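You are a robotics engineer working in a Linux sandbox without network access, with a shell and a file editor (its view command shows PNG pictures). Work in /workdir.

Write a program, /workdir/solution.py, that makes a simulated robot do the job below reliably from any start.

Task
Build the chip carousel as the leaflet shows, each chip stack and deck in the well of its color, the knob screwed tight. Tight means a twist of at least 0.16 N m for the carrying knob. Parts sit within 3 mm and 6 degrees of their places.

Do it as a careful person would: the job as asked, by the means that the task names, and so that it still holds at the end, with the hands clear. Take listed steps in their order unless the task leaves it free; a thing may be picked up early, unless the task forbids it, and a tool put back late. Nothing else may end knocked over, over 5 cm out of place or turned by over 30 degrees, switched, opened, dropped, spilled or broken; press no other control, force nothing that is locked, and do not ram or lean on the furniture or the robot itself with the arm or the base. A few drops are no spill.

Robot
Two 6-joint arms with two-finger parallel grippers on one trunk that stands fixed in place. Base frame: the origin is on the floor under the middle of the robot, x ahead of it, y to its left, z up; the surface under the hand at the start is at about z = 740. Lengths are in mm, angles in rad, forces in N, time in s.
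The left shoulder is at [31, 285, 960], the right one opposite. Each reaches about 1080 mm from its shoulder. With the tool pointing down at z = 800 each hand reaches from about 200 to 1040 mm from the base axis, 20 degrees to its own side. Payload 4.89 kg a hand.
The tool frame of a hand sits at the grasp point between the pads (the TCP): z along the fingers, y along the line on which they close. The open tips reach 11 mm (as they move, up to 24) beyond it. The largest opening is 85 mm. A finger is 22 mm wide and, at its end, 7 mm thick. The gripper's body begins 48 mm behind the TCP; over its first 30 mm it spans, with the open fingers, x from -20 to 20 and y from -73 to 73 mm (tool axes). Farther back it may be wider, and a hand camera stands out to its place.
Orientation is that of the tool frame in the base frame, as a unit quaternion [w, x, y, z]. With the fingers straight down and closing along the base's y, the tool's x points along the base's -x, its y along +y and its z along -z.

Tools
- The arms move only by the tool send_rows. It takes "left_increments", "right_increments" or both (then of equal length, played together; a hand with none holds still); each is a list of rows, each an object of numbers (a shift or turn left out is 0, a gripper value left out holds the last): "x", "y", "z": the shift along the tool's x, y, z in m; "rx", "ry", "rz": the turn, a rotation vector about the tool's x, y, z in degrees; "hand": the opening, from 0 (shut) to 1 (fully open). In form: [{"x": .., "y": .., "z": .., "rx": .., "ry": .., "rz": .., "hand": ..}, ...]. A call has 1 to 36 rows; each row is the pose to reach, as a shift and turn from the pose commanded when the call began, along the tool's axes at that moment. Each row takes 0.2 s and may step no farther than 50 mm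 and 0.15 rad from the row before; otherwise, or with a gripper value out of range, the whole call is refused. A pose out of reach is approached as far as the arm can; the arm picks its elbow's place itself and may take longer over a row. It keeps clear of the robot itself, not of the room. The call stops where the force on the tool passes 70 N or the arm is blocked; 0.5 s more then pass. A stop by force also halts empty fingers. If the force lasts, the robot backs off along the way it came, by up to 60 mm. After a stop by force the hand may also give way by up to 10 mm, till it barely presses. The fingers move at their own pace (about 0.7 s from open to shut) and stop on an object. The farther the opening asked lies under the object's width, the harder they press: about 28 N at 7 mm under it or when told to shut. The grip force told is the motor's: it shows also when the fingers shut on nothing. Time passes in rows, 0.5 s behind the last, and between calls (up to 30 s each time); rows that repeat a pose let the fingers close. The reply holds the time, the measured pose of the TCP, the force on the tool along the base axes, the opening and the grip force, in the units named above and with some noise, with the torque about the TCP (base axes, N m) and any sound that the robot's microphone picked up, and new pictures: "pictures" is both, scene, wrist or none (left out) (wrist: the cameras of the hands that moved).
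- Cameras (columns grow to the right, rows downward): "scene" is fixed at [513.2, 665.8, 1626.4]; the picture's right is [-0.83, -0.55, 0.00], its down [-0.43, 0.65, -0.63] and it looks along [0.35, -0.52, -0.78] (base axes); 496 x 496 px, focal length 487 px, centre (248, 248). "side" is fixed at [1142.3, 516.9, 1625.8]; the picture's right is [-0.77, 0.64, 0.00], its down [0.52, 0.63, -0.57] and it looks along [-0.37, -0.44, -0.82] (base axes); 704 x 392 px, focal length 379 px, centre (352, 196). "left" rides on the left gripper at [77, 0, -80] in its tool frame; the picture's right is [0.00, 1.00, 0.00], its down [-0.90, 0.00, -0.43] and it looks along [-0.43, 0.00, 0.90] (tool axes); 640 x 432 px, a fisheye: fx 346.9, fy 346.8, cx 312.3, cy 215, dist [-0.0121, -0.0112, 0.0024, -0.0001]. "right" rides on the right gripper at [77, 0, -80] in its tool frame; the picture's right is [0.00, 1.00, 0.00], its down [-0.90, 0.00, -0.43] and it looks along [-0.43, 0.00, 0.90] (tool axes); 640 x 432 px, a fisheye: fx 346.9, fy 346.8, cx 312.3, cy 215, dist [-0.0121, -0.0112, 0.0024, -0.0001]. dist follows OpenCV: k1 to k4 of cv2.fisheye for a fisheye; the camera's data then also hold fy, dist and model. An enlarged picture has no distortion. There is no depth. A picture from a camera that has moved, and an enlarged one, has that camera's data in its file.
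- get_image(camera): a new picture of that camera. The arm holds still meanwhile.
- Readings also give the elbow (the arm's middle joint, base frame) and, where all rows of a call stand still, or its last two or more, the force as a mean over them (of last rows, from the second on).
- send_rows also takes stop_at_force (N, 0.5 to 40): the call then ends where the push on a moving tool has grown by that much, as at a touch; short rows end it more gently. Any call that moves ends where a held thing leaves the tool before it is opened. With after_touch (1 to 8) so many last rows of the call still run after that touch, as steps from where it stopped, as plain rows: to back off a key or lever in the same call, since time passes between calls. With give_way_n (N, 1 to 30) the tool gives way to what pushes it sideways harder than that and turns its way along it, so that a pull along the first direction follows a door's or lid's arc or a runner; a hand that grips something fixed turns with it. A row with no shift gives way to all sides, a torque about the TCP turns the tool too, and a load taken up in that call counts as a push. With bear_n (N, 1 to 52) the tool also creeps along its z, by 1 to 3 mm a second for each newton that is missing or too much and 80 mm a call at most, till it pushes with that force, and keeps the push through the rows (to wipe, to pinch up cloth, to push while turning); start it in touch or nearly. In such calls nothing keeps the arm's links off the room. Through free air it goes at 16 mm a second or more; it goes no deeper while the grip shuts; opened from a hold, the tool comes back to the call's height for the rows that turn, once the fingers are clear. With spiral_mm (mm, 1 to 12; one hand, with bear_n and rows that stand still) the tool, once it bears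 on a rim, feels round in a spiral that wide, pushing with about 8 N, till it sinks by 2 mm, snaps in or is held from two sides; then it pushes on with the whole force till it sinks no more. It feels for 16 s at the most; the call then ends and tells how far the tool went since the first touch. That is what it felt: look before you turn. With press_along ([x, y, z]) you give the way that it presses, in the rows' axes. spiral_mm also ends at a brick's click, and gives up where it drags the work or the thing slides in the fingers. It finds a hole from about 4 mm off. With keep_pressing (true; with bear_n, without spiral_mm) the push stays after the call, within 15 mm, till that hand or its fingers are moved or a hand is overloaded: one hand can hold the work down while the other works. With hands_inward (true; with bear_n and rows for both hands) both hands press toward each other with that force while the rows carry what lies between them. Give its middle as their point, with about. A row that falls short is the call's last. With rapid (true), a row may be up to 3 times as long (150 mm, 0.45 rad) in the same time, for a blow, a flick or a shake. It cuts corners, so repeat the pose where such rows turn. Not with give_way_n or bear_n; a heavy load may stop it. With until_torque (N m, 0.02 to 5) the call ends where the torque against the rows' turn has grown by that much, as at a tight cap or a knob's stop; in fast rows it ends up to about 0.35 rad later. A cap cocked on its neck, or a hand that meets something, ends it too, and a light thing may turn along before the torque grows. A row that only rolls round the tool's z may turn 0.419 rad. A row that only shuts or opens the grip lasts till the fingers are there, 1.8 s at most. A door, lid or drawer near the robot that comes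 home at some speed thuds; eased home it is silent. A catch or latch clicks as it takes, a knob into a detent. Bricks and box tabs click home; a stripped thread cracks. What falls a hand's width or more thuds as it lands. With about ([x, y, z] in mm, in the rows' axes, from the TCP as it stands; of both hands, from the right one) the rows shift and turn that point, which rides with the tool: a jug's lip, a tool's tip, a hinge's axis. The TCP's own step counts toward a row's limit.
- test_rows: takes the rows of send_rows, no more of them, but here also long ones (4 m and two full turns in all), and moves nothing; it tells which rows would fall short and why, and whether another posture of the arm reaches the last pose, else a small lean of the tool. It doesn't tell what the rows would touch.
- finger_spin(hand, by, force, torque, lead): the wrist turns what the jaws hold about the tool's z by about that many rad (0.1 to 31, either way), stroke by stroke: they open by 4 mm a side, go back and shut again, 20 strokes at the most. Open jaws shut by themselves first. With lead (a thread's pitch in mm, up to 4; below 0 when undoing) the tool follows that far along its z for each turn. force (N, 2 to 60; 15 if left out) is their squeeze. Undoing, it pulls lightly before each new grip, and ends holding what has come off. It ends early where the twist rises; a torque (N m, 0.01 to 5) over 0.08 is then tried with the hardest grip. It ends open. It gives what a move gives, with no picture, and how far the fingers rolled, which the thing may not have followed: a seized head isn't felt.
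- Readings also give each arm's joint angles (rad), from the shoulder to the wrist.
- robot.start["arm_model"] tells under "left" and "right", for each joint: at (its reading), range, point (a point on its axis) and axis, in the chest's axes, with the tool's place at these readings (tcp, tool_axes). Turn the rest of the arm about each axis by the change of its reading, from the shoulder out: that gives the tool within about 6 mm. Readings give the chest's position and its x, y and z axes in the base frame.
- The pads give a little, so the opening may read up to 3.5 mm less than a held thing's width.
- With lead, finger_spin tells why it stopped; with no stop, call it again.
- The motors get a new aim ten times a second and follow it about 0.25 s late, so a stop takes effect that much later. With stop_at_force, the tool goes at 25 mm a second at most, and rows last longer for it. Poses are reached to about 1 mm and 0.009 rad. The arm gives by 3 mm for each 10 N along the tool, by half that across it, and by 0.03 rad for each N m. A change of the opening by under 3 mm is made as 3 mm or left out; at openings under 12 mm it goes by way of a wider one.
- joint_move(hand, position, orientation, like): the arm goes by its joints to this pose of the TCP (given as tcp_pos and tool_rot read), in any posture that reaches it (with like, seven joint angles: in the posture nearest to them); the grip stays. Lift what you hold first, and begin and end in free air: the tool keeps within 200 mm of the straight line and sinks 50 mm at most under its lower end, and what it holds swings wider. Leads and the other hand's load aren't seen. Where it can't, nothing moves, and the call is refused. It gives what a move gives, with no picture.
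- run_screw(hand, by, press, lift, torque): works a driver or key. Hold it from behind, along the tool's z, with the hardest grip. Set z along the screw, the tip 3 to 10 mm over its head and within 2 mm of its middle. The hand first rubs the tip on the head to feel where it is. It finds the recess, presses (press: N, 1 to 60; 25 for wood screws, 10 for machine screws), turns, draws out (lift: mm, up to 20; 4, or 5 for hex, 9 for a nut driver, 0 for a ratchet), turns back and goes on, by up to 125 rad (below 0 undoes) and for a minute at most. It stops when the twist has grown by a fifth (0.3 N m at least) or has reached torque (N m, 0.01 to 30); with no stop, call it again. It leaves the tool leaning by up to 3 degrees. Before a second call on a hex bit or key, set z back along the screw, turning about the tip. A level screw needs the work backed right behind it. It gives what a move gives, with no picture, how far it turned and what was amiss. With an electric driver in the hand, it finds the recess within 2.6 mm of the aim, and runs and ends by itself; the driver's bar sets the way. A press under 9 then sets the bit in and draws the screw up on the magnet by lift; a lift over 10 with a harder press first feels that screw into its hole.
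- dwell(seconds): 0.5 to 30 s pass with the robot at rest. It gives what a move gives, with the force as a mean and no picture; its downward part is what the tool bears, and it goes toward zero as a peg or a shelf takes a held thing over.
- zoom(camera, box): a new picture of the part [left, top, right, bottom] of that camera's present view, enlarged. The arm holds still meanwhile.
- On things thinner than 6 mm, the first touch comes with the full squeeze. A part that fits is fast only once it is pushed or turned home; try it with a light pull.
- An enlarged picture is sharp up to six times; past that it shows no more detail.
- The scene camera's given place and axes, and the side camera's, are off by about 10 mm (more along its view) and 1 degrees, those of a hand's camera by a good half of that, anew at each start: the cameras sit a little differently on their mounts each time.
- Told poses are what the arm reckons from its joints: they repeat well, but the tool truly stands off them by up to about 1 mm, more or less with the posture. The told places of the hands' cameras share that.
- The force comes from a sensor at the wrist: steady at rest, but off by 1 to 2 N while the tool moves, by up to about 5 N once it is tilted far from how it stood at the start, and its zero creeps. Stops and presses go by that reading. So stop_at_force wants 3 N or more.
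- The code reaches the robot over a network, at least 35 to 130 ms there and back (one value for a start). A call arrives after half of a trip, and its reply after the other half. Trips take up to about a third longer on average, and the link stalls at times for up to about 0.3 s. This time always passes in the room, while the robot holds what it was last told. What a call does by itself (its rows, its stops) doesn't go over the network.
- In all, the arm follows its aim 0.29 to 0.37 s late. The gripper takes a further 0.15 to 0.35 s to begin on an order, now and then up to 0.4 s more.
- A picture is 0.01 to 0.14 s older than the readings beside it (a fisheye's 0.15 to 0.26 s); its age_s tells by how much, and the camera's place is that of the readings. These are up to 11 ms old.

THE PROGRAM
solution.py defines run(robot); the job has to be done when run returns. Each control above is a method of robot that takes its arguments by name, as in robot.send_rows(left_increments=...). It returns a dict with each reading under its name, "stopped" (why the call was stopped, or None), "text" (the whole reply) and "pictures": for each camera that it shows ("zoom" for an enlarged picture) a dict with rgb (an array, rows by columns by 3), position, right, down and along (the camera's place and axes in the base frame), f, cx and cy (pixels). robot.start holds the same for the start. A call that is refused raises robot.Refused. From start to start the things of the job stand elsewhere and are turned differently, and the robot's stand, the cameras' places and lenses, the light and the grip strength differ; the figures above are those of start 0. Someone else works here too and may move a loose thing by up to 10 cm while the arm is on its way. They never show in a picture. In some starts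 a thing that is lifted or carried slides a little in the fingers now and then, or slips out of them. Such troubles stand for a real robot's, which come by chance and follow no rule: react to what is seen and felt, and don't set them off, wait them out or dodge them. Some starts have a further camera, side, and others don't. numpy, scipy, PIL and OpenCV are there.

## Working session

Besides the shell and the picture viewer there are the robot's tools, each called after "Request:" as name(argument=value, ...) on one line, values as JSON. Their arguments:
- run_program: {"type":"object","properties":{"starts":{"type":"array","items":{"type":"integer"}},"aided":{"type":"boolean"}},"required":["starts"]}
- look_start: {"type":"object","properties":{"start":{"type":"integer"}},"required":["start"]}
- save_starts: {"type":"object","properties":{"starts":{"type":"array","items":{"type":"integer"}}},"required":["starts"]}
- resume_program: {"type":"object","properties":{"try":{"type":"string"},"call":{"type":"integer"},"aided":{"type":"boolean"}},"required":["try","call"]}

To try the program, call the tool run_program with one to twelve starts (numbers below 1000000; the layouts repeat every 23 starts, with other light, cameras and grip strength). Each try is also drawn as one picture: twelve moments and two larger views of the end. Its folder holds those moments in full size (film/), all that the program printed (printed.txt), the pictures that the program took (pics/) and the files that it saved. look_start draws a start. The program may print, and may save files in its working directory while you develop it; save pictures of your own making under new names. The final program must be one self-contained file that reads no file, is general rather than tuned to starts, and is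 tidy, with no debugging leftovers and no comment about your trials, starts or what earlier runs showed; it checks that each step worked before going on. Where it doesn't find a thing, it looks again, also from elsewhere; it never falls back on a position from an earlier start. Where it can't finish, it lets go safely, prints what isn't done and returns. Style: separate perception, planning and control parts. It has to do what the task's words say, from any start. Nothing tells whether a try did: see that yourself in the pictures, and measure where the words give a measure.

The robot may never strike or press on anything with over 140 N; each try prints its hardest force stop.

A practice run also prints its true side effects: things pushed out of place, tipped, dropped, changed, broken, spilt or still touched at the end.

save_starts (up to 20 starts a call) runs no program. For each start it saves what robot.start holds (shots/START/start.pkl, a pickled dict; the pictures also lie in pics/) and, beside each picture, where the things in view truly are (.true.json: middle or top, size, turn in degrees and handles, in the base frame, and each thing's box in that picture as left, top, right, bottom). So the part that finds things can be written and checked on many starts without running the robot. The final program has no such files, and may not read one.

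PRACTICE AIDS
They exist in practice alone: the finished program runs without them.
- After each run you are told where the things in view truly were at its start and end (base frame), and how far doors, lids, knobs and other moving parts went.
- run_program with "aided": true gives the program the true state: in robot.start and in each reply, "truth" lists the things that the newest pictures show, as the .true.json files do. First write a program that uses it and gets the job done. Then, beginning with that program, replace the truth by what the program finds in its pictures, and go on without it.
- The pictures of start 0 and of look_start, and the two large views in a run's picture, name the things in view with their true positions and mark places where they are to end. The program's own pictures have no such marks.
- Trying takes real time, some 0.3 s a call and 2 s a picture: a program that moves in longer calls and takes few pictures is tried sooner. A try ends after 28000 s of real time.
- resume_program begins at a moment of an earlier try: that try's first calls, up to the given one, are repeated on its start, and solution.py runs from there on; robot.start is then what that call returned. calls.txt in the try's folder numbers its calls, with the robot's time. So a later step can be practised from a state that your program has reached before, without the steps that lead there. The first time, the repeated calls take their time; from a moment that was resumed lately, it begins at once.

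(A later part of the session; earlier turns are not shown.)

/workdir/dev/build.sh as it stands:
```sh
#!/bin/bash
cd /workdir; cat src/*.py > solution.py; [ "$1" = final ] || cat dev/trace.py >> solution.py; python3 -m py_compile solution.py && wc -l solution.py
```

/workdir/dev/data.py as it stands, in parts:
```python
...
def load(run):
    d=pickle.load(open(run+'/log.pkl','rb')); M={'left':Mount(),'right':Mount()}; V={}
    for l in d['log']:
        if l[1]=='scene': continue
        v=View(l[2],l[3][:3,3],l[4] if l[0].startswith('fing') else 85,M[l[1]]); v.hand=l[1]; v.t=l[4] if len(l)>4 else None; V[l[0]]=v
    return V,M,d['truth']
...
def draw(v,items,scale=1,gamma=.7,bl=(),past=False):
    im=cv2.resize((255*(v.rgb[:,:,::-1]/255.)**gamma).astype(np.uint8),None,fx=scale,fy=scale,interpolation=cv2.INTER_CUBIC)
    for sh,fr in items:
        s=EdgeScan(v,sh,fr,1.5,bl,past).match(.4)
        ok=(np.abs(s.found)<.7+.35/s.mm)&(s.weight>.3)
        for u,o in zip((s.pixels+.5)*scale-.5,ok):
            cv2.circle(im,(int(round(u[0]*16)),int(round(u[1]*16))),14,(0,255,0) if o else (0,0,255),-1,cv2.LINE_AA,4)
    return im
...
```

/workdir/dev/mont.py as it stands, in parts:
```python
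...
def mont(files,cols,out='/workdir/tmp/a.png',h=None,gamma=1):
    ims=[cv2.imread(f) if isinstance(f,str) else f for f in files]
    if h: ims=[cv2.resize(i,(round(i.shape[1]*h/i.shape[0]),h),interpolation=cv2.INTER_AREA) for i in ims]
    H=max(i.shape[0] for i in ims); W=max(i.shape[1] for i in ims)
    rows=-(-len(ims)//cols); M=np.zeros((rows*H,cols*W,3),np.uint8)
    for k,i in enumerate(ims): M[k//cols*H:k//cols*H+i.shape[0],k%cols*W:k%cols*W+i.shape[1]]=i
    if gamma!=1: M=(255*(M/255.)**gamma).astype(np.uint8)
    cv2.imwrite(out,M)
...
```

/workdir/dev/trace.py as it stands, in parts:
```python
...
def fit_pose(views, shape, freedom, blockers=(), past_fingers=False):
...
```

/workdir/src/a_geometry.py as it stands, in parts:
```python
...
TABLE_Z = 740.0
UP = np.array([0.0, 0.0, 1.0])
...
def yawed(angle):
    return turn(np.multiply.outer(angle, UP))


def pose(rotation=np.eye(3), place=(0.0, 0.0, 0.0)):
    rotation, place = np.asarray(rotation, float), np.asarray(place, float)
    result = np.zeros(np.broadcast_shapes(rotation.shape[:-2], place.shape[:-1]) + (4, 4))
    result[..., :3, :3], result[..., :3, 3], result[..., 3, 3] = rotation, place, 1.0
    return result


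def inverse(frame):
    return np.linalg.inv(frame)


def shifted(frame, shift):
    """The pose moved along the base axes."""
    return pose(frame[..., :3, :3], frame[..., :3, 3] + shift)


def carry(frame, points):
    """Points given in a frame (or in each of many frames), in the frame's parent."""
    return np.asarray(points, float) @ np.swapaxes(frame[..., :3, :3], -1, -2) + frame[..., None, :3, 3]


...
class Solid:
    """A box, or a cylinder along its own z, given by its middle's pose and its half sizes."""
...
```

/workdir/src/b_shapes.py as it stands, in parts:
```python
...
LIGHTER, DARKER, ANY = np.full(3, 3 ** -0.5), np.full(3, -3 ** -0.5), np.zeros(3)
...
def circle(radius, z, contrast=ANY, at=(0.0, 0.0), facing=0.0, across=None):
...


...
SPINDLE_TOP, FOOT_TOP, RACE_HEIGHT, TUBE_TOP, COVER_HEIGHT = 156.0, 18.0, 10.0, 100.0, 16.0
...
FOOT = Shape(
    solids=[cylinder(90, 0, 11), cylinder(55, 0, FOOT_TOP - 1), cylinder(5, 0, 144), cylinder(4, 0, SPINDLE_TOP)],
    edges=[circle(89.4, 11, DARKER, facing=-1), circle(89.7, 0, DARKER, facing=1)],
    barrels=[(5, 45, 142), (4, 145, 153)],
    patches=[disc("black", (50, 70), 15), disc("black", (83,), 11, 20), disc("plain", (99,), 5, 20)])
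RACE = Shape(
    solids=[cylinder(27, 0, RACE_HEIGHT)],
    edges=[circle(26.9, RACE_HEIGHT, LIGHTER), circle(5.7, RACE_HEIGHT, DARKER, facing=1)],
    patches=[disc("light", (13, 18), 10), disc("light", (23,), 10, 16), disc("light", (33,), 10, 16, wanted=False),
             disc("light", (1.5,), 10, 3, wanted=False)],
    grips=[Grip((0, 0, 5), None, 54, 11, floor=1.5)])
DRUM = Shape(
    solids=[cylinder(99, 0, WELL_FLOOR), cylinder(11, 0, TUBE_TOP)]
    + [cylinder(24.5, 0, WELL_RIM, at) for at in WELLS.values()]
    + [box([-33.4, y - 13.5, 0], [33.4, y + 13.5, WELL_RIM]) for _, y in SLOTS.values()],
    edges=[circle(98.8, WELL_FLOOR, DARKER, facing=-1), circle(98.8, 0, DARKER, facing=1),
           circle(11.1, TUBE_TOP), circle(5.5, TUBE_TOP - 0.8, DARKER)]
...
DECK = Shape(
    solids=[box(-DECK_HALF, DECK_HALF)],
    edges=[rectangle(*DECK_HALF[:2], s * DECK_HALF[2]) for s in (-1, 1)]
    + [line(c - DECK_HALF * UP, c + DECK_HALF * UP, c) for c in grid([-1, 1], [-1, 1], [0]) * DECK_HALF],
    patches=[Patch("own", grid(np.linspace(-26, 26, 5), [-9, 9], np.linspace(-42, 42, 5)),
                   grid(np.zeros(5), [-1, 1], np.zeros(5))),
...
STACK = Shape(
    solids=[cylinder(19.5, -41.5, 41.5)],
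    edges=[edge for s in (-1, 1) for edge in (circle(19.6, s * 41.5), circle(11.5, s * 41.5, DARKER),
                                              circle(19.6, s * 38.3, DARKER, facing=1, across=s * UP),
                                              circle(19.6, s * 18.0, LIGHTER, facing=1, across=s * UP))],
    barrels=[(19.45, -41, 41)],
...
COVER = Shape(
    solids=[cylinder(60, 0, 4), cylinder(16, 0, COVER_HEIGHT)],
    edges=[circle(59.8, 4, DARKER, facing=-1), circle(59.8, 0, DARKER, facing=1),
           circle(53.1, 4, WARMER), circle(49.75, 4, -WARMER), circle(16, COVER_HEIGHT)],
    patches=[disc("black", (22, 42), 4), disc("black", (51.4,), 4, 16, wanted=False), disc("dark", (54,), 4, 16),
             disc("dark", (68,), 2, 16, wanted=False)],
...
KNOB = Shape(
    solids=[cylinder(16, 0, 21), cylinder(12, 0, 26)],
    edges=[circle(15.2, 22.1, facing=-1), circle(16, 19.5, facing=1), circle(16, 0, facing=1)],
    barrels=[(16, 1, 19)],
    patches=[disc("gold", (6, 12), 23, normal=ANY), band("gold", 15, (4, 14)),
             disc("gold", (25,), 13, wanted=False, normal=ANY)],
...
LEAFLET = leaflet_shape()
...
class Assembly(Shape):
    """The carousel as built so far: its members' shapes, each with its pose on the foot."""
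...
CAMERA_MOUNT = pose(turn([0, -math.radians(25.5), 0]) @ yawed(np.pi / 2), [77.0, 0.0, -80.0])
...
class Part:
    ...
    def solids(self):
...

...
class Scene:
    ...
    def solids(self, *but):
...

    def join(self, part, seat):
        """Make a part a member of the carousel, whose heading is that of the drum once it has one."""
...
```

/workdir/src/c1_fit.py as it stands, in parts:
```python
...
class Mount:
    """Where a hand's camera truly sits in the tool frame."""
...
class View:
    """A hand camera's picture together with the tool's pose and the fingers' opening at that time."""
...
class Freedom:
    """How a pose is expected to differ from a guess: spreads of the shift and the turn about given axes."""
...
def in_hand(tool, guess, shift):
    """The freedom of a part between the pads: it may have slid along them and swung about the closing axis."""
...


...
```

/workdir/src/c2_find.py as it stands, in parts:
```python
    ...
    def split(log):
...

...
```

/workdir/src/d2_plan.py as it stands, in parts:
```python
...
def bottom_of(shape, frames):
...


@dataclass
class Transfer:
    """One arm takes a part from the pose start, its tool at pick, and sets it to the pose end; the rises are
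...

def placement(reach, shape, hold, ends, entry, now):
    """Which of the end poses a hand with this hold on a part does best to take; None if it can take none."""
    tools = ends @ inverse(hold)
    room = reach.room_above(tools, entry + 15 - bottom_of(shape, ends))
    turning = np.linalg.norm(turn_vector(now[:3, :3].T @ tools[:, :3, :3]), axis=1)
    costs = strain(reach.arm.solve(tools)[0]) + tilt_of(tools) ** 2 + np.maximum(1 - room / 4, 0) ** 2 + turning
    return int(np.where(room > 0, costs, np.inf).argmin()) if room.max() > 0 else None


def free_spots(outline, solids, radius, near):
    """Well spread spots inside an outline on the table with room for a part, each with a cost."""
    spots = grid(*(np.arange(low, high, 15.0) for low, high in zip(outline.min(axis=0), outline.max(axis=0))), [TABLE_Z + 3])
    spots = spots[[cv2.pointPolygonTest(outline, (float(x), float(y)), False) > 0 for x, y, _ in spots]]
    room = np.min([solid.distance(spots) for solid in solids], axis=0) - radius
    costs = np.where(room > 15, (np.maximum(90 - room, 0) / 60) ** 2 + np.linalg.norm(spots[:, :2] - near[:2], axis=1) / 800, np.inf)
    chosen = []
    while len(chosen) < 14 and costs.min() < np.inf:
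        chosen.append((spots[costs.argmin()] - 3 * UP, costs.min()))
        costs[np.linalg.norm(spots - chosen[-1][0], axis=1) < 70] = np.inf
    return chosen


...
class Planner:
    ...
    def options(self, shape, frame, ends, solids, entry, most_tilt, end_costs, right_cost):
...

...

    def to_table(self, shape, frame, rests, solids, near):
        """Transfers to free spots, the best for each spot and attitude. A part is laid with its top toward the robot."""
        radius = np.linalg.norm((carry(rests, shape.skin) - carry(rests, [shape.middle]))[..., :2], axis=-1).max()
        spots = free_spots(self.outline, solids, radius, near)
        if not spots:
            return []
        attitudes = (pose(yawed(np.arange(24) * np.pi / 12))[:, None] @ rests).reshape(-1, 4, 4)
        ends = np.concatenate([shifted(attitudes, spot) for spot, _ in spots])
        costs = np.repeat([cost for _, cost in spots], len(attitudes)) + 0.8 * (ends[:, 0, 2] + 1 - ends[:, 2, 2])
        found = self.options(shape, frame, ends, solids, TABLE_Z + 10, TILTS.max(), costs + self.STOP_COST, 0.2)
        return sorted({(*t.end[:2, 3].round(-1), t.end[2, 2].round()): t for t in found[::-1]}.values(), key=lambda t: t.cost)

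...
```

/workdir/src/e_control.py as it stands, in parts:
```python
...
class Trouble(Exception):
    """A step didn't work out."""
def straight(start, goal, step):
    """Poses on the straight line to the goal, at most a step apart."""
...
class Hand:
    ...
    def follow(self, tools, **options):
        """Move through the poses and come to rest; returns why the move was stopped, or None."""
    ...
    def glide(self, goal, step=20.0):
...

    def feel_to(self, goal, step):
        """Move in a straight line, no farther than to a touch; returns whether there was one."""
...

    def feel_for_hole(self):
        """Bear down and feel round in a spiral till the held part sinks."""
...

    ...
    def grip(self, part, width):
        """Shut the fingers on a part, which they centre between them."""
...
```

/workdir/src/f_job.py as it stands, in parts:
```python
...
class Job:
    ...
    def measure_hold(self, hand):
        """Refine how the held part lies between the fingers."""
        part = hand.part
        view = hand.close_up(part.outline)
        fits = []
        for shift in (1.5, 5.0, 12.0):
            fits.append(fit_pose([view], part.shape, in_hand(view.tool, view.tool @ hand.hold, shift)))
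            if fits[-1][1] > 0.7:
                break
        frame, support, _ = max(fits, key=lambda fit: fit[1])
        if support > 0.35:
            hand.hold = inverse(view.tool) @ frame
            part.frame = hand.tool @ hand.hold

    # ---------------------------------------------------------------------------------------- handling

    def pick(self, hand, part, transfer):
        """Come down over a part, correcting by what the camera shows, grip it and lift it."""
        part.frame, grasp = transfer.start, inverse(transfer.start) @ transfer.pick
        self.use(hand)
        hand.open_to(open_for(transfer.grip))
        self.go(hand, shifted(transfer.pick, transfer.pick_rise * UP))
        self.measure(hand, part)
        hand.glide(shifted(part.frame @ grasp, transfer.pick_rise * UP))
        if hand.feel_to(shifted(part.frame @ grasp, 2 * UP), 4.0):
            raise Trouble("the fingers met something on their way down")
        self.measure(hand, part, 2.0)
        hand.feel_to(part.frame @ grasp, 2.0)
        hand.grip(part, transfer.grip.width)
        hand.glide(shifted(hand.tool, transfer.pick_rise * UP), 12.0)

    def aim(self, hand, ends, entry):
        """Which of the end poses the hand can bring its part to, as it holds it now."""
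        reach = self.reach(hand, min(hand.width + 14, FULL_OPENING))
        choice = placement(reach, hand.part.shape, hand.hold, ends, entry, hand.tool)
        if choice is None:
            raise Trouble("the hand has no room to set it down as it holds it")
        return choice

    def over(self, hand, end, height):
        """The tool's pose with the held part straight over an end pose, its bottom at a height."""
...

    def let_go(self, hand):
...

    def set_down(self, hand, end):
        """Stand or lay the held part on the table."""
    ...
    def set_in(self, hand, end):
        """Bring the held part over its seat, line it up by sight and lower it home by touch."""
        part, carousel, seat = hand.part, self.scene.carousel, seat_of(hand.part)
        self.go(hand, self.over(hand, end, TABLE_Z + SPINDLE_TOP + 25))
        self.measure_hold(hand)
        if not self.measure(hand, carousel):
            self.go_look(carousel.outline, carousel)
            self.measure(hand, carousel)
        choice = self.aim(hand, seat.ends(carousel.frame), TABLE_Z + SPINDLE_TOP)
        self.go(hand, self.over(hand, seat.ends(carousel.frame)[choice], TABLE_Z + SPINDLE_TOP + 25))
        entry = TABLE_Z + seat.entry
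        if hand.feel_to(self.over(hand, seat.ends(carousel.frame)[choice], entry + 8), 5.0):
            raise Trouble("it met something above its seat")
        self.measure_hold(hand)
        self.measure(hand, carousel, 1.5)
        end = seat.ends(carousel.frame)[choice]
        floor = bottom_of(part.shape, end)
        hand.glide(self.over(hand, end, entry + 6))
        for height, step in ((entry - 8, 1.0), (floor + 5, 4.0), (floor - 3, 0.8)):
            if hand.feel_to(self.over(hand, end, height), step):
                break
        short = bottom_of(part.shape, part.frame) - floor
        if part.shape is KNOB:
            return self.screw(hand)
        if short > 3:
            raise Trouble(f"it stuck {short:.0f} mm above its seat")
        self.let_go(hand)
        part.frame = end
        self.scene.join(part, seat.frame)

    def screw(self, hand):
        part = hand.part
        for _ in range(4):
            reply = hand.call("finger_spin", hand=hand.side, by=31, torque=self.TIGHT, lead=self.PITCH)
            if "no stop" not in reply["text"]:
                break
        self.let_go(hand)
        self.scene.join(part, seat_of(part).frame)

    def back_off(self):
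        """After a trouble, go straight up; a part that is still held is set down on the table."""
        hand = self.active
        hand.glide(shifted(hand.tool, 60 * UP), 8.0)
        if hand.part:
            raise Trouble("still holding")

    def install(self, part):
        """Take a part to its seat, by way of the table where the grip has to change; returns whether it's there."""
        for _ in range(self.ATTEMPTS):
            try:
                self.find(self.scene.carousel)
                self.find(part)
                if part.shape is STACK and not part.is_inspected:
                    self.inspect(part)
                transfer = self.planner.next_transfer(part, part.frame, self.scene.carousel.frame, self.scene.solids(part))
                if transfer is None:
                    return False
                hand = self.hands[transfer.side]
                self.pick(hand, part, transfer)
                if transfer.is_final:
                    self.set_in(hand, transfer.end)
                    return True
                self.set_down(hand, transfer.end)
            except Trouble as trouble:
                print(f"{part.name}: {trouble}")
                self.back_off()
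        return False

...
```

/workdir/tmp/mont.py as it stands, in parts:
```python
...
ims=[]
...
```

```bash
cd /workdir && sed -n '/TAKE_STOCK/,$p' runs/008_start0/trace.txt | grep -v "send_r n[0-9]*  at.*F\[.*\] $" | cut -c1-420 | head -20; echo; sed -n '/^INSTALL/,$p' runs/008_start0/trace.txt | cut -c1-220; sed -n '/^SET_IN/,$p' runs/008_start24/trace.txt | cut -c1-220; cat dev/mont.py; ls runs/008_start0
```

```text
TAKE_STOCK
CALIBRATE right 
   -> (True, [array([-0.,  0., -0.,  0.,  0., -0.]), array([-4.5, -1. , -2. , -5.6, -3.5, -1.8])]) 8.4s
CALIBRATE left 
   -> (True, [array([-5.5,  5.5,  4.2,  9.9,  7.4, -8.8]), array([-4.5, -1. , -2. , -5.6, -3.5, -1.8])]) 9.6s
   -> leaflet[1186.1  103.5  840.3]1 carousel[805.5  99.2 818.1]1 ball race[590.4 154.4 745. ]1 drum[708.9 411.1 790. ]1 blue deck[ 932.8 -282.1  785. ]1 red deck[912.9 -56.  785.1]1 white stack[603.  -98.6 759.1]0 red stack[632.5   1.  759.2]0 blue stack[ 727.6 -220.9  759.1]0 green stack[667.9 125.6 759.2]0 yellow stack[751.  -97.4 759.1]0 black stack[ 931.2 -158.7  759.3]0 cover[936.2 279.8 747.9]1 knob[954.8 121.
INSTALL ball race
NEXT_TRANSFER ball race   
   -> left final=True cost1.0 w54 g(0, 0, 5) tilt40/40 to[805.5  99.2 758.1] 0.7s
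PICK left ball race left
  FIT#1 measure RACE s0.87 c75 at[590.6 155.4 744.7] d[ 0.2  1.  -0.3] r[0. 0. 0.] ERR[-0.4  0.4 -0.3] tilt0/0.0
  47 t120.6 l send_r n14 {'stop_at_force': 4.0} at[584.7 156.9 765.8] w70.4 F[-0.9  0.5  1.4] T[-9.  2. 10.] 
  FIT#2 measure RACE s0.78 c75 at[590.2 155.4 744.6] d[-0.3  0.  -0.1] r[0. 0. 0.] ERR[-0.8  0.4 -0.4] tilt0/0.0
  49 t122.3 l send_r n4 {'stop_at_force': 4.0} at[584.9 156.8 764.3] w70.4 F[-1.2  0.3  1.4] T[-6. -2. 13.] 
SET_IN left 
  FIT#3 measure_hold RACE s0.50 c70 at[803.6  98.9 927. ] d[-0.8  0.4  0.3] r[ 0.  -0.3 -0. ] ERR[-1.4  0.9  0. ] tilt0/0.6
  FIT#4 measure_hold RACE s0.48 c71 at[804.9  98.7 926.7] d[ 0.4  0.1 -0.1] r[-0.2 -0.5  0. ] ERR[-0.1  0.7 -0.3] tilt0/0.8
  FIT#5 measure_hold RACE s0.33 c70 at[805.7  97.6 942.1] d[ 1.3 -1.  15.4] r[3.5 6.7 0. ] ERR[ 0.7 -0.4 15.1] tilt0/7.3
  FIT#6 measure ASM s0.89 c126 at[805.1  99.9 817.4] d[-0.3  0.7 -0.7] r[0. 0. 0.] ERR[ 0.1 -0.1 -0.6] tilt0/0.0
  57 t134.8 l send_r n6 {'stop_at_force': 4.0} at[801.2 102.6 928.5] w53.9 F[-0.4  0.6  1.2] T[-4.  6.  9.] 

INSTALL ball race
NEXT_TRANSFER ball race   
   -> left final=True cost1.0 w54 g(0, 0, 5) tilt40/40 to[805.5  99.2 758.1] 0.7s
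PICK left ball race left
  43 t109.7 l send_r n1  at[757.2 291.2 984.7] w70.4 F[-0.3  0.5 -0.5] T[-6.  3. -8.] 
  44 t115.5 l send_r n25  at[584.7 156.  814.5] w70.4 F[-1.4  1.4  2.3] T[-16.   5.   2.] 
  FIT#1 measure RACE s0.87 c75 at[590.6 155.4 744.7] d[ 0.2  1.  -0.3] r[0. 0. 0.] ERR[-0.4  0.4 -0.3] tilt0/0.0
  46 t117.0 l send_r n3  at[584.5 156.9 813.6] w70.4 F[-0.9  1.   1.5] T[-12.   3.   7.] 
  47 t120.6 l send_r n14 {'stop_at_force': 4.0} at[584.7 156.9 765.8] w70.4 F[-0.9  0.5  1.4] T[-9.  2. 10.] 
  FIT#2 measure RACE s0.78 c75 at[590.2 155.4 744.6] d[-0.3  0.  -0.1] r[0. 0. 0.] ERR[-0.8  0.4 -0.4] tilt0/0.0
  49 t122.3 l send_r n4 {'stop_at_force': 4.0} at[584.9 156.8 764.3] w70.4 F[-1.2  0.3  1.4] T[-6. -2. 13.] 
  50 t124.4 l send_r n1  at[584.8 156.9 764.4] w53.9 F[-1.6  0.6  1.6] T[-9. -2. 11.] 
  51 t125.3 l send_r n1  at[584.8 156.9 764.4] w53.9 F[-1.3  0.7  1.6] T[-10.   1.   9.] 
  52 t127.5 l send_r n7  at[584.6 157.  814.3] w53.9 F[-0.7  1.3  0.6] T[-18.   1.   1.] 
SET_IN left 
  53 t131.1 l send_r n13  at[799.5 101.4 946.6] w53.9 F[-1.6  0.6  1.5] T[-2. -5. 14.] 
  FIT#3 measure_hold RACE s0.50 c70 at[803.6  98.9 927. ] d[-0.8  0.4  0.3] r[ 0.  -0.3 -0. ] ERR[-1.4  0.9  0. ] tilt0/0.6
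  FIT#4 measure_hold RACE s0.48 c71 at[804.9  98.7 926.7] d[ 0.4  0.1 -0.1] r[-0.2 -0.5  0. ] ERR[-0.1  0.7 -0.3] tilt0/0.8
  FIT#5 measure_hold RACE s0.33 c70 at[805.7  97.6 942.1] d[ 1.3 -1.  15.4] r[3.5 6.7 0. ] ERR[ 0.7 -0.4 15.1] tilt0/7.3
  FIT#6 measure ASM s0.89 c126 at[805.1  99.9 817.4] d[-0.3  0.7 -0.7] r[0. 0. 0.] ERR[ 0.1 -0.1 -0.6] tilt0/0.0
  56 t132.9 l send_r n3  at[801.3 102.7 945.4] w53.9 F[-1.7  0.4  1.2] T[-2. -8. 15.] 
  57 t134.8 l send_r n6 {'stop_at_force': 4.0} at[801.2 102.6 928.5] w53.9 F[-0.4  0.6  1.2] T[-4.  6.  9.] 
  FIT#7 measure_hold RACE s0.57 c71 at[805.  100.1 909. ] d[-0.1 -0.1  0.1] r[ 0.2  0.1 -0. ] ERR[-2.   1.1  0. ] tilt0/0.4
  FIT#8 measure_hold RACE s0.58 c71 at[805.  100.1 909. ] d[-0.1 -0.1  0.1] r[ 0.2  0.1 -0. ] ERR[-2.   1.1  0. ] tilt0/0.4
  FIT#9 measure_hold RACE s0.58 c71 at[805.1 100.1 909. ] d[-0.1 -0.1  0.1] r[ 0.2  0.1 -0. ] ERR[-1.9  1.1  0. ] tilt0/0.4
  FIT#10 measure ASM s0.91 c129 at[805.2 100.1 817.2] d[ 0.   0.2 -0.2] r[0. 0. 0.] ERR[ 0.2  0.1 -0.8] tilt0/0.0
  60 t136.6 l send_r n3  at[801.4 102.4 926.5] w53.9 F[-0.8  1.   0.7] T[-9. -2.  7.] 
  61 t139.7 l send_r n17 {'stop_at_force': 4.0} at[801.  102.5 918. ] w53.9 F[-0.4  1.   0.7] T[-9.  2.  5.] stopped in row 12 (left hand): the force on the tool changed by as much as was asked; the commanded pose now li
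!! set_in it stuck 136 mm above its seat
BACK_OFF
  62 t142.4 l send_r n10  at[801.1 102.3 978.2] w53.9 F[-1.2  0.6  0.7] T[-6. -6. 10.] 
!! back_off still holding
!! install still holding
  63 t147.4 l send_r n21  at[ 451.6  501.5 1079.9] w53.9 F[ 0.7 -0.1  0.3] T[ 2. 10.  0.] 
SET_IN left 
  53 t129.4 l send_r n13  at[700.7  49.  945.1] w53.6 F[-0.6  1.6  0.2] T[-12.   0. -13.] 
  FIT#3 measure_hold RACE s0.34 c68 at[705.7  46.6 926. ] d[-0.3 -1.  -0.1] r[-0.2 -0.5 -0. ] ERR[-1.3 -1.4  0. ] tilt0/0.3
  FIT#4 measure_hold RACE s0.30 c70 at[693.3  50.  938.9] d[-12.7   2.4  12.8] r[-1.1 -3.5 -0. ] ERR[-13.7   2.   12.9] tilt0/3.4
  FIT#5 measure_hold RACE s0.48 c69 at[703.5  48.  942.5] d[-2.5  0.4 16.4] r[0.7 7.3 0.1] ERR[-3.5  0.  16.5] tilt0/7.6
  FIT#6 measure ASM s0.88 c128 at[704.9  48.9 817.6] d[-0.4  0.7 -0.4] r[0. 0. 0.] ERR[-0.1 -1.1 -0.4] tilt0/0.0
!! set_in the hand has no room to set it down as it holds it
BACK_OFF
  56 t132.5 l send_r n10  at[ 700.    48.9 1004.6] w53.6 F[-0.6  1.4  0.3] T[ -8.   0. -11.] 
!! back_off still holding
!! install still holding
  57 t137.4 l send_r n21  at[ 450.6  500.7 1079.3] w53.6 F[ 0.6  0.  -0.1] T[1. 8. 0.] 
import sys,cv2,numpy as np
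def mont(files,cols,out='/workdir/tmp/a.png',h=None,gamma=1):
    ims=[cv2.imread(f) if isinstance(f,str) else f for f in files]
    if h: ims=[cv2.resize(i,(round(i.shape[1]*h/i.shape[0]),h),interpolation=cv2.INTER_AREA) for i in ims]
    H=max(i.shape[0] for i in ims); W=max(i.shape[1] for i in ims)
    rows=-(-len(ims)//cols); M=np.zeros((rows*H,cols*W,3),np.uint8)
    for k,i in enumerate(ims): M[k//cols*H:k//cols*H+i.shape[0],k%cols*W:k%cols*W+i.shape[1]]=i
    if gamma!=1: M=(255*(M/255.)**gamma).astype(np.uint8)
    cv2.imwrite(out,M)
if __name__=='__main__':
    mont(sys.argv[4:],int(sys.argv[1]),h=int(sys.argv[2]) or None,gamma=float(sys.argv[3]))
calls.txt
film
film.png
fit001.jpg
fit002.jpg
fit003.jpg
fit004.jpg
fit005.jpg
fit006.jpg
fit007.jpg
fit008.jpg
fit009.jpg
fit010.jpg
fits.pkl
pics
printed.txt
solution.py
trace.txt
```

```bash
cd /workdir && python3 dev/mont.py 3 560 1 runs/008_start0/fit00{2,3,6,7}.jpg runs/008_start24/fit00{3,5}.jpg; grep "stopped in" runs/008_start0/trace.txt | cut -c130-; cat runs/008_start0/calls.txt | tail -5
```

```text
eft hand): the force on the tool changed by as much as was asked; the commanded pose now lies on the row's line, as far along as the tool got
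59 135.2 s zoom
60 136.6 s send_rows
61 139.7 s send_rows
62 142.4 s send_rows
63 147.4 s send_rows
```

View /workdir/tmp/a.png

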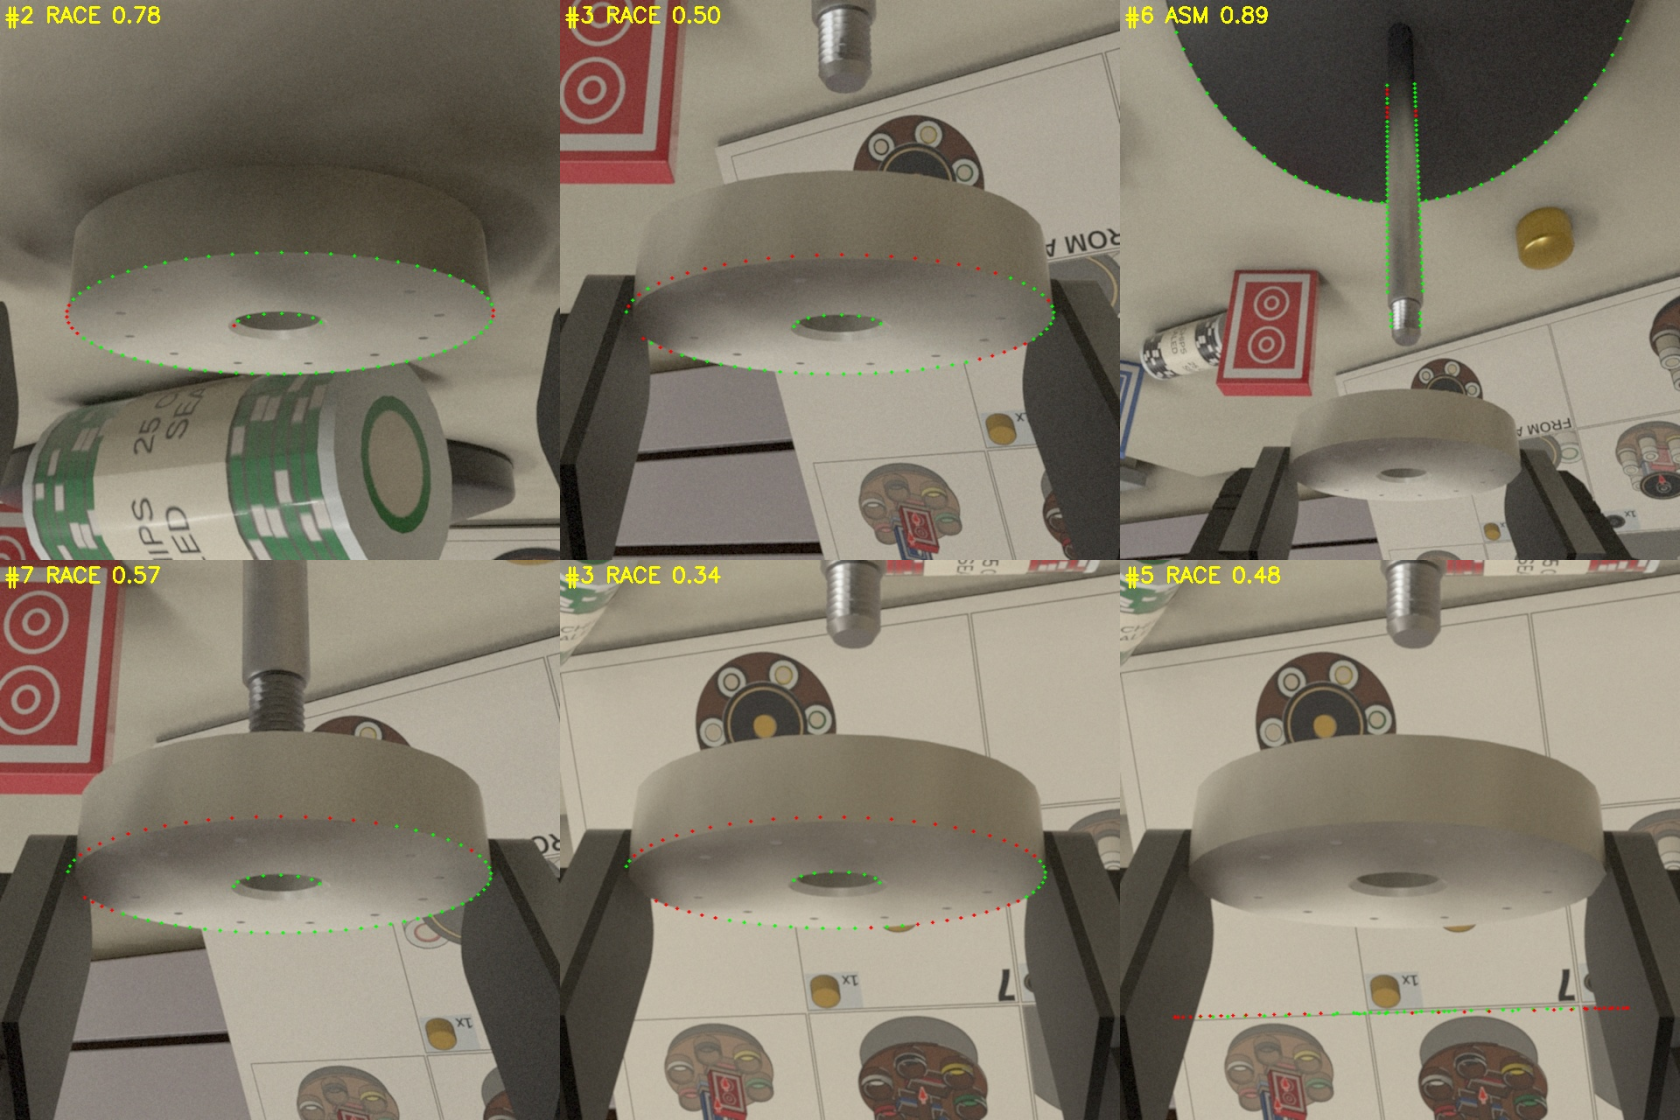

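```bash
cd /workdir && python3 - <<'EOF'
p='src/b_shapes.py'; s=open(p).read()
s=s.replace('''    edges=[circle(26.9, RACE_HEIGHT, LIGHTER), circle(5.7, RACE_HEIGHT, DARKER, facing=1)],
''','''    edges=[circle(26.92, RACE_HEIGHT), circle(26.92, 0, facing=1), circle(5.7, RACE_HEIGHT, DARKER, facing=1)],
    barrels=[(26.92, -1, RACE_HEIGHT + 1)],
''')
open(p,'w').write(s)
EOF
cat > dev/replay.py <<'EOF'
exec(open('/workdir/dev/data.py').read())
NS=dict(FOOT=FOOT,RACE=RACE,DRUM=DRUM,DECK=DECK,STACK=STACK,COVER=COVER,KNOB=KNOB,LEAF=LEAFLET)
TN=dict(FOOT='carousel foot',ASM='carousel foot',RACE='ball race',DRUM='chip drum',DECK='card deck',STACK='chip stack',COVER='deck cover',KNOB='carrying knob')
def fits(run):
    out=[]
    for d in pickle.load(open(f'/workdir/runs/{run}/fits.pkl','rb')):
        def mk(d=d):
            m=Mount(); m.frame=d['mount']; A=d['tool'][:3,:3]@CAMERA_MOUNT[:3,:3]
            pic=dict(right=A[:,0],down=A[:,1],along=A[:,2],rgb=cv2.imdecode(d['jpg'],1),f=d['focus'][0],fy=d['focus'][1],cx=d['centre'][0]+.5,cy=d['centre'][1]+.5,dist=d['bend'],model='fisheye' if d['bend'] is not None else None)
            return View(pic,d['tool'][:3,3],d['opening'],m)
        d['view']=mk; d['shape']=lambda d=d: Assembly([(NS[n],a) for n,a in d['members']]) if d['name']=='ASM' else NS[d['name']]
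        d['bl']=[Solid(*b) for b in d['blockers']]; d['free']=Freedom(d['guess'],d['axes'],d['spread']); out.append(d)
    return {d['n']:d for d in out}
def terr(d,f,sh):
    mid=carry(f,[sh.middle])[0]; c=[np.array(t['centre']) for t in d['truth'] if t['name']==TN[d['name']]]
    return min((mid-x for x in c),key=np.linalg.norm) if c else np.full(3,np.nan)
def refit(d,free=None,show=False):
    v=d['view'](); sh=d['shape'](); f,s,c=fit_pose([v],sh,free or d['free'],d['bl'])
    print(f"#{d['n']} {d['who']} {d['name']} s{d['support']:.2f}->{s:.2f} c{c} err{terr(d,d['frame'],sh)}->{terr(d,f,sh)} tilt{np.degrees(np.arccos(np.clip(f[2,2],-1,1))):.1f}")
    return draw(v,[(sh,f)],bl=d['bl']) if show else f
if __name__=='__main__' and len(sys.argv)>1:
    ims=[]
    for a in sys.argv[1:]:
        run,ns=a.split(':'); F=fits(run)
        for n in (F if ns=='all' else map(int,ns.split(','))): ims.append(refit(F[n],show=True))
    mont(ims[:12],min(len(ims),3 if len(ims)<7 else 4),h=560 if len(ims)<7 else 420)
EOF
python3 dev/replay.py 008_start0:1,2,3,4,5,7 008_start24:1,2,3,4,5
```

```text
#1 measure RACE s0.87->0.79 c111 err[-0.42  0.35 -0.3 ]->[-0.33  0.34 -0.37] tilt0.0
#2 measure RACE s0.78->0.82 c111 err[-0.76  0.38 -0.45]->[-0.53  0.38 -0.52] tilt0.0
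#3 measure_hold RACE s0.50->0.75 c107 err[-1.35  0.94  0.04]->[ 0.31  0.49 -0.26] tilt0.4
#4 measure_hold RACE s0.48->0.76 c107 err[-0.09  0.67 -0.29]->[ 0.32  0.48 -0.26] tilt0.4
#5 measure_hold RACE s0.33->0.76 c107 err[ 0.74 -0.43 15.14]->[ 0.31  0.48 -0.26] tilt0.4
#7 measure_hold RACE s0.57->0.79 c107 err[-1.95  1.11  0.  ]->[-0.35  0.78 -0.36] tilt0.3
#1 measure RACE s0.80->0.74 c112 err[-0.4  -0.71 -0.11]->[-0.29 -0.71 -0.16] tilt0.0
#2 measure RACE s0.62->0.72 c112 err[-0.93 -0.81 -0.23]->[-0.71 -0.78 -0.3 ] tilt0.0
#3 measure_hold RACE s0.34->0.74 c104 err[-1.34 -1.39  0.04]->[-0.5  -1.42 -0.01] tilt0.3
#4 measure_hold RACE s0.30->0.74 c104 err[-13.74   2.04  12.91]->[-0.47 -1.43 -0.01] tilt0.3
#5 measure_hold RACE s0.48->0.74 c104 err[-3.47  0.02 16.5 ]->[-0.47 -1.43 -0.01] tilt0.3
```

```bash
cd /workdir && python3 - <<'EOF'
p='src/d2_plan.py'; s=open(p).read()
old=s[s.index('    def to_table('):s.index('        found = self.options(shape, frame, ends, solids, TABLE_Z + 10')]
new='''    def table_ends(self, shape, rests, solids, near):
        """Poses on free spots of the table, each with a cost. A part is best laid with its top toward the robot."""
        radius = np.linalg.norm((carry(rests, shape.skin) - carry(rests, [shape.middle]))[..., :2], axis=-1).max()
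        spots, costs = free_spots(self.outline, solids, radius, near)
        attitudes = (pose(yawed(np.arange(24) * np.pi / 12))[:, None] @ rests).reshape(-1, 4, 4)
        ends = shifted(attitudes, spots[:, None]).reshape(-1, 4, 4)
        return ends, np.repeat(costs, len(attitudes)) + 0.8 * (ends[:, 0, 2] + 1 - ends[:, 2, 2])

    def to_table(self, shape, frame, rests, solids, near):
        """Transfers to free spots, the best for each spot and attitude."""
        ends, costs = self.table_ends(shape, rests, solids, near)
'''
s=s.replace(old,new)
old=s[s.index('    chosen = []\n    while len(chosen) < 14'):s.index('@dataclass\nclass Seat')]
new='''    chosen, left = [], costs.copy()
    while len(chosen) < 14 and (not chosen or left.min() < np.inf):
        chosen.append(left.argmin())
        left[np.linalg.norm(spots - spots[chosen[-1]], axis=1) < 70] = np.inf
    return spots[chosen] - 3 * UP, costs[chosen]


'''
s=s.replace(old,new)
s=s.replace('''def placement(reach, shape, hold, ends, entry, now):''','''def placement(reach, shape, hold, ends, entry, now, end_costs=0.0):''')
s=s.replace('''np.maximum(1 - room / 4, 0) ** 2 + turning
''','''np.maximum(1 - room / 4, 0) ** 2 + turning + end_costs
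''')
open(p,'w').write(s)

p='src/f_job.py'; s=open(p).read()
old=s[s.index('        fits = []\n        for shift in (1.5'):s.index('    # ---------------------------------------------------------------------------------------- handling')]
new='''        frame, best = view.tool @ hand.hold, 0.3
        for shift in (1.5, 5.0, 12.0):
            fitted, support, count = fit_pose([view], part.shape, in_hand(view.tool, view.tool @ hand.hold, shift))
            if count > 20 and support > best + 0.1:
                frame, best = fitted, support
            if best > 0.65:
                break
        hand.hold = inverse(view.tool) @ frame
        part.frame = hand.tool @ hand.hold

'''
s=s.replace(old,new)
s=s.replace('''    def aim(self, hand, ends, entry):''','''    def aim(self, hand, ends, entry, costs=0.0):''')
s=s.replace('''hand.hold, ends, entry, hand.tool)''','''hand.hold, ends, entry, hand.tool, costs)''')
old=s[s.index('        end = seat.ends(carousel.frame)[choice]\n'):s.index('    def screw(')]
new='''        end = seat.ends(carousel.frame)[choice]
        hand.glide(self.over(hand, end, entry + 6))
        if part.shape is KNOB:
            hand.feel_to(self.over(hand, end, entry - 8), 0.8)
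            return self.screw(hand)
        end = self.lower_home(hand, end, entry)
        self.let_go(hand)
        part.frame = end
        self.scene.join(part, seat.frame)

    def lower_home(self, hand, end, entry):
        """Lower the held part past the rim of its guide, feeling round where it catches; returns where it sits."""
        part, floor = hand.part, bottom_of(hand.part.shape, end)
        for _ in range(3):
            for height, step in ((entry - 8, 1.0), (floor + 5, 4.0), (floor - 3, 0.8)):
                if height < bottom_of(part.shape, part.frame) and hand.feel_to(self.over(hand, end, height), step):
                    break
            if bottom_of(part.shape, part.frame) < floor + 2.5:
                return end
            hand.feel_for_hole()
            end = shifted(end, (part.frame - end)[:3, 3] * [1, 1, 0])
        raise Trouble(f"it stuck {bottom_of(part.shape, part.frame) - floor:.0f} mm above its seat")

'''
s=s.replace(old,new)
old=s[s.index('    def back_off('):s.index('    def install(')]
new='''    def back_off(self):
        """After a trouble, go straight up; a part that is still held goes back onto the table as it was taken."""
        hand, carousel = self.active, self.scene.carousel
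        rise = 50.0
        if hand.part and carousel.frame is not None and np.linalg.norm((hand.part.middle - carousel.middle)[:2]) < 110:
            rise = max(TABLE_Z + SPINDLE_TOP + 25 - bottom_of(hand.part.shape, hand.part.frame), 0)
        hand.follow(straight(hand.tool, shifted(hand.tool, rise * UP), 8.0))
        if hand.part:
            rest = shifted(self.taken_from, -self.taken_from[:3, 3] * [1, 1, 0] - TABLE_Z * UP)
            ends, costs = self.planner.table_ends(hand.part.shape, rest[None], self.scene.solids(hand.part), self.taken_from[:3, 3])
            self.set_down(hand, ends[self.aim(hand, ends, TABLE_Z + 20, costs)])

'''
s=s.replace(old,new)
s=s.replace('''        hand.grip(part, transfer.grip.width)
''','''        hand.grip(part, transfer.grip.width)
        self.taken_from = part.frame
''')
open(p,'w').write(s)
EOF
dev/build.sh
```

```text
1749 solution.py
```

Request:
run_program(starts=[0,24], aided=true)

```text
start 0: the program ran to its end; ended at 458 s after 229 calls; force stops 0; side effects: none; picture: runs/009_start0/film.png
truly, at the start (base frame, mm): carousel foot middle [805.0, 100.0, 818.0], turned -90.0 degrees; ball race middle [591.0, 155.0, 745.0], turned 1.0 degrees; chip stack middle [602.0, -98.0, 760.0], turned 26.0 degrees; chip stack middle [633.0, 2.0, 760.0], turned 173.0 degrees; chip stack middle [726.0, -221.0, 760.0], turned -70.0 degrees; chip stack middle [668.0, 127.0, 760.0], turned -154.0 degrees; chip stack middle [749.0, -97.0, 760.0], turned 146.0 degrees; chip stack middle [930.0, -158.0, 760.0], turned -159.0 degrees; card deck middle [912.0, -56.0, 785.0], turned 61.0 degrees; card deck middle [932.0, -282.0, 785.0], turned -145.0 degrees; chip drum middle [709.0, 412.0, 790.0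], turned 149.0 degrees; deck cover middle [936.0, 280.0, 748.0], turned -77.0 degrees; carrying knob middle [954.0, 123.0, 753.0], turned -128.0 degrees
truly, at the end (base frame, mm): carousel foot middle [805.0, 100.0, 818.0], turned -90.0 degrees; ball race middle [805.0, 100.0, 763.0], turned -15.0 degrees; chip stack middle [602.0, -98.0, 760.0], turned 26.0 degrees; chip stack middle [633.0, 2.0, 760.0], turned 173.0 degrees; chip stack middle [726.0, -221.0, 760.0], turned -70.0 degrees; chip stack middle [668.0, 127.0, 760.0], turned -154.0 degrees; chip stack middle [749.0, -97.0, 760.0], turned 146.0 degrees; chip stack middle [930.0, -158.0, 760.0], turned -159.0 degrees; card deck middle [912.0, -56.0, 785.0], turned 61.0 degrees; card deck middle [932.0, -282.0, 785.0], turned -145.0 degrees; chip drum middle [710.0, 404.0, 790.0], turned -92.0 degrees; deck cover middle [936.0, 280.0, 748.0], turned -77.0 degrees; carrying knob middle [954.0, 123.0, 753.0], turned -128.0 degrees
drum: the left arm has no clear way
drum: the left arm has no clear way
drum: there is no place from which to see it
drum: there is no place from which to see it
drum: there is no place from which to see it
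drum: there is no place from which to see it
drum: there is no place from which to see it
drum: there is no place from which to see it
drum: there is no place from which to see it
drum: there is no place from which to see it
Stopped: found no way to set in the drum
Not done: drum, blue deck, red deck, white stack, red stack, blue stack, green stack, yellow stack, black stack, cover, knob
calls 229 cpu 45

start 24: the program ran to its end; ended at 442 s after 222 calls; force stops 0; side effects: none; picture: runs/009_start24/film.png
truly, at the start (base frame, mm): carousel foot middle [705.0, 50.0, 818.0], turned -90.0 degrees; ball race middle [587.0, 228.0, 745.0], turned 169.0 degrees; chip stack middle [512.0, 30.0, 760.0], turned -14.0 degrees; chip stack middle [866.0, 51.0, 760.0], turned 169.0 degrees; chip stack middle [840.0, -277.0, 760.0], turned 117.0 degrees; chip stack middle [870.0, -117.0, 760.0], turned 44.0 degrees; chip stack middle [650.0, -184.0, 760.0], turned -9.0 degrees; chip stack middle [531.0, -215.0, 760.0], turned -127.0 degrees; card deck middle [580.0, -108.0, 785.0], turned -3.0 degrees; card deck middle [681.0, -273.0, 785.0], turned 52.0 degrees; chip drum middle [665.0, 436.0, 790.0], turned 35.0 degrees; deck cover middle [838.0, 218.0, 748.0], turned -94.0 degrees; carrying knob middle [671.0, 193.0, 753.0], turned 170.0 degrees
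truly, at the end (base frame, mm): carousel foot middle [705.0, 50.0, 818.0], turned -90.0 degrees; ball race middle [705.0, 49.0, 763.0], turned 154.0 degrees; chip stack middle [512.0, 30.0, 760.0], turned -14.0 degrees; chip stack middle [866.0, 51.0, 760.0], turned 169.0 degrees; chip stack middle [840.0, -277.0, 760.0], turned 117.0 degrees; chip stack middle [870.0, -117.0, 760.0], turned 44.0 degrees; chip stack middle [650.0, -184.0, 760.0], turned -9.0 degrees; chip stack middle [531.0, -215.0, 760.0], turned -127.0 degrees; card deck middle [580.0, -108.0, 785.0], turned -3.0 degrees; card deck middle [681.0, -273.0, 785.0], turned 52.0 degrees; chip drum middle [665.0, 429.0, 790.0], turned 178.0 degrees; deck cover middle [838.0, 218.0, 748.0], turned -94.0 degrees; carrying knob middle [671.0, 193.0, 753.0], turned 170.0 degrees
drum: the left arm has no clear way
drum: the left arm has no clear way
drum: there is no place from which to see it
drum: there is no place from which to see it
drum: there is no place from which to see it
drum: there is no place from which to see it
drum: it slipped out of the fingers
drum: there is no place from which to see it
drum: there is no place from which to see it
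drum: there is no place from which to see it
Stopped: found no way to set in the drum
Not done: drum, blue deck, red deck, white stack, red stack, blue stack, green stack, yellow stack, black stack, cover, knob
calls 222 cpu 46
```

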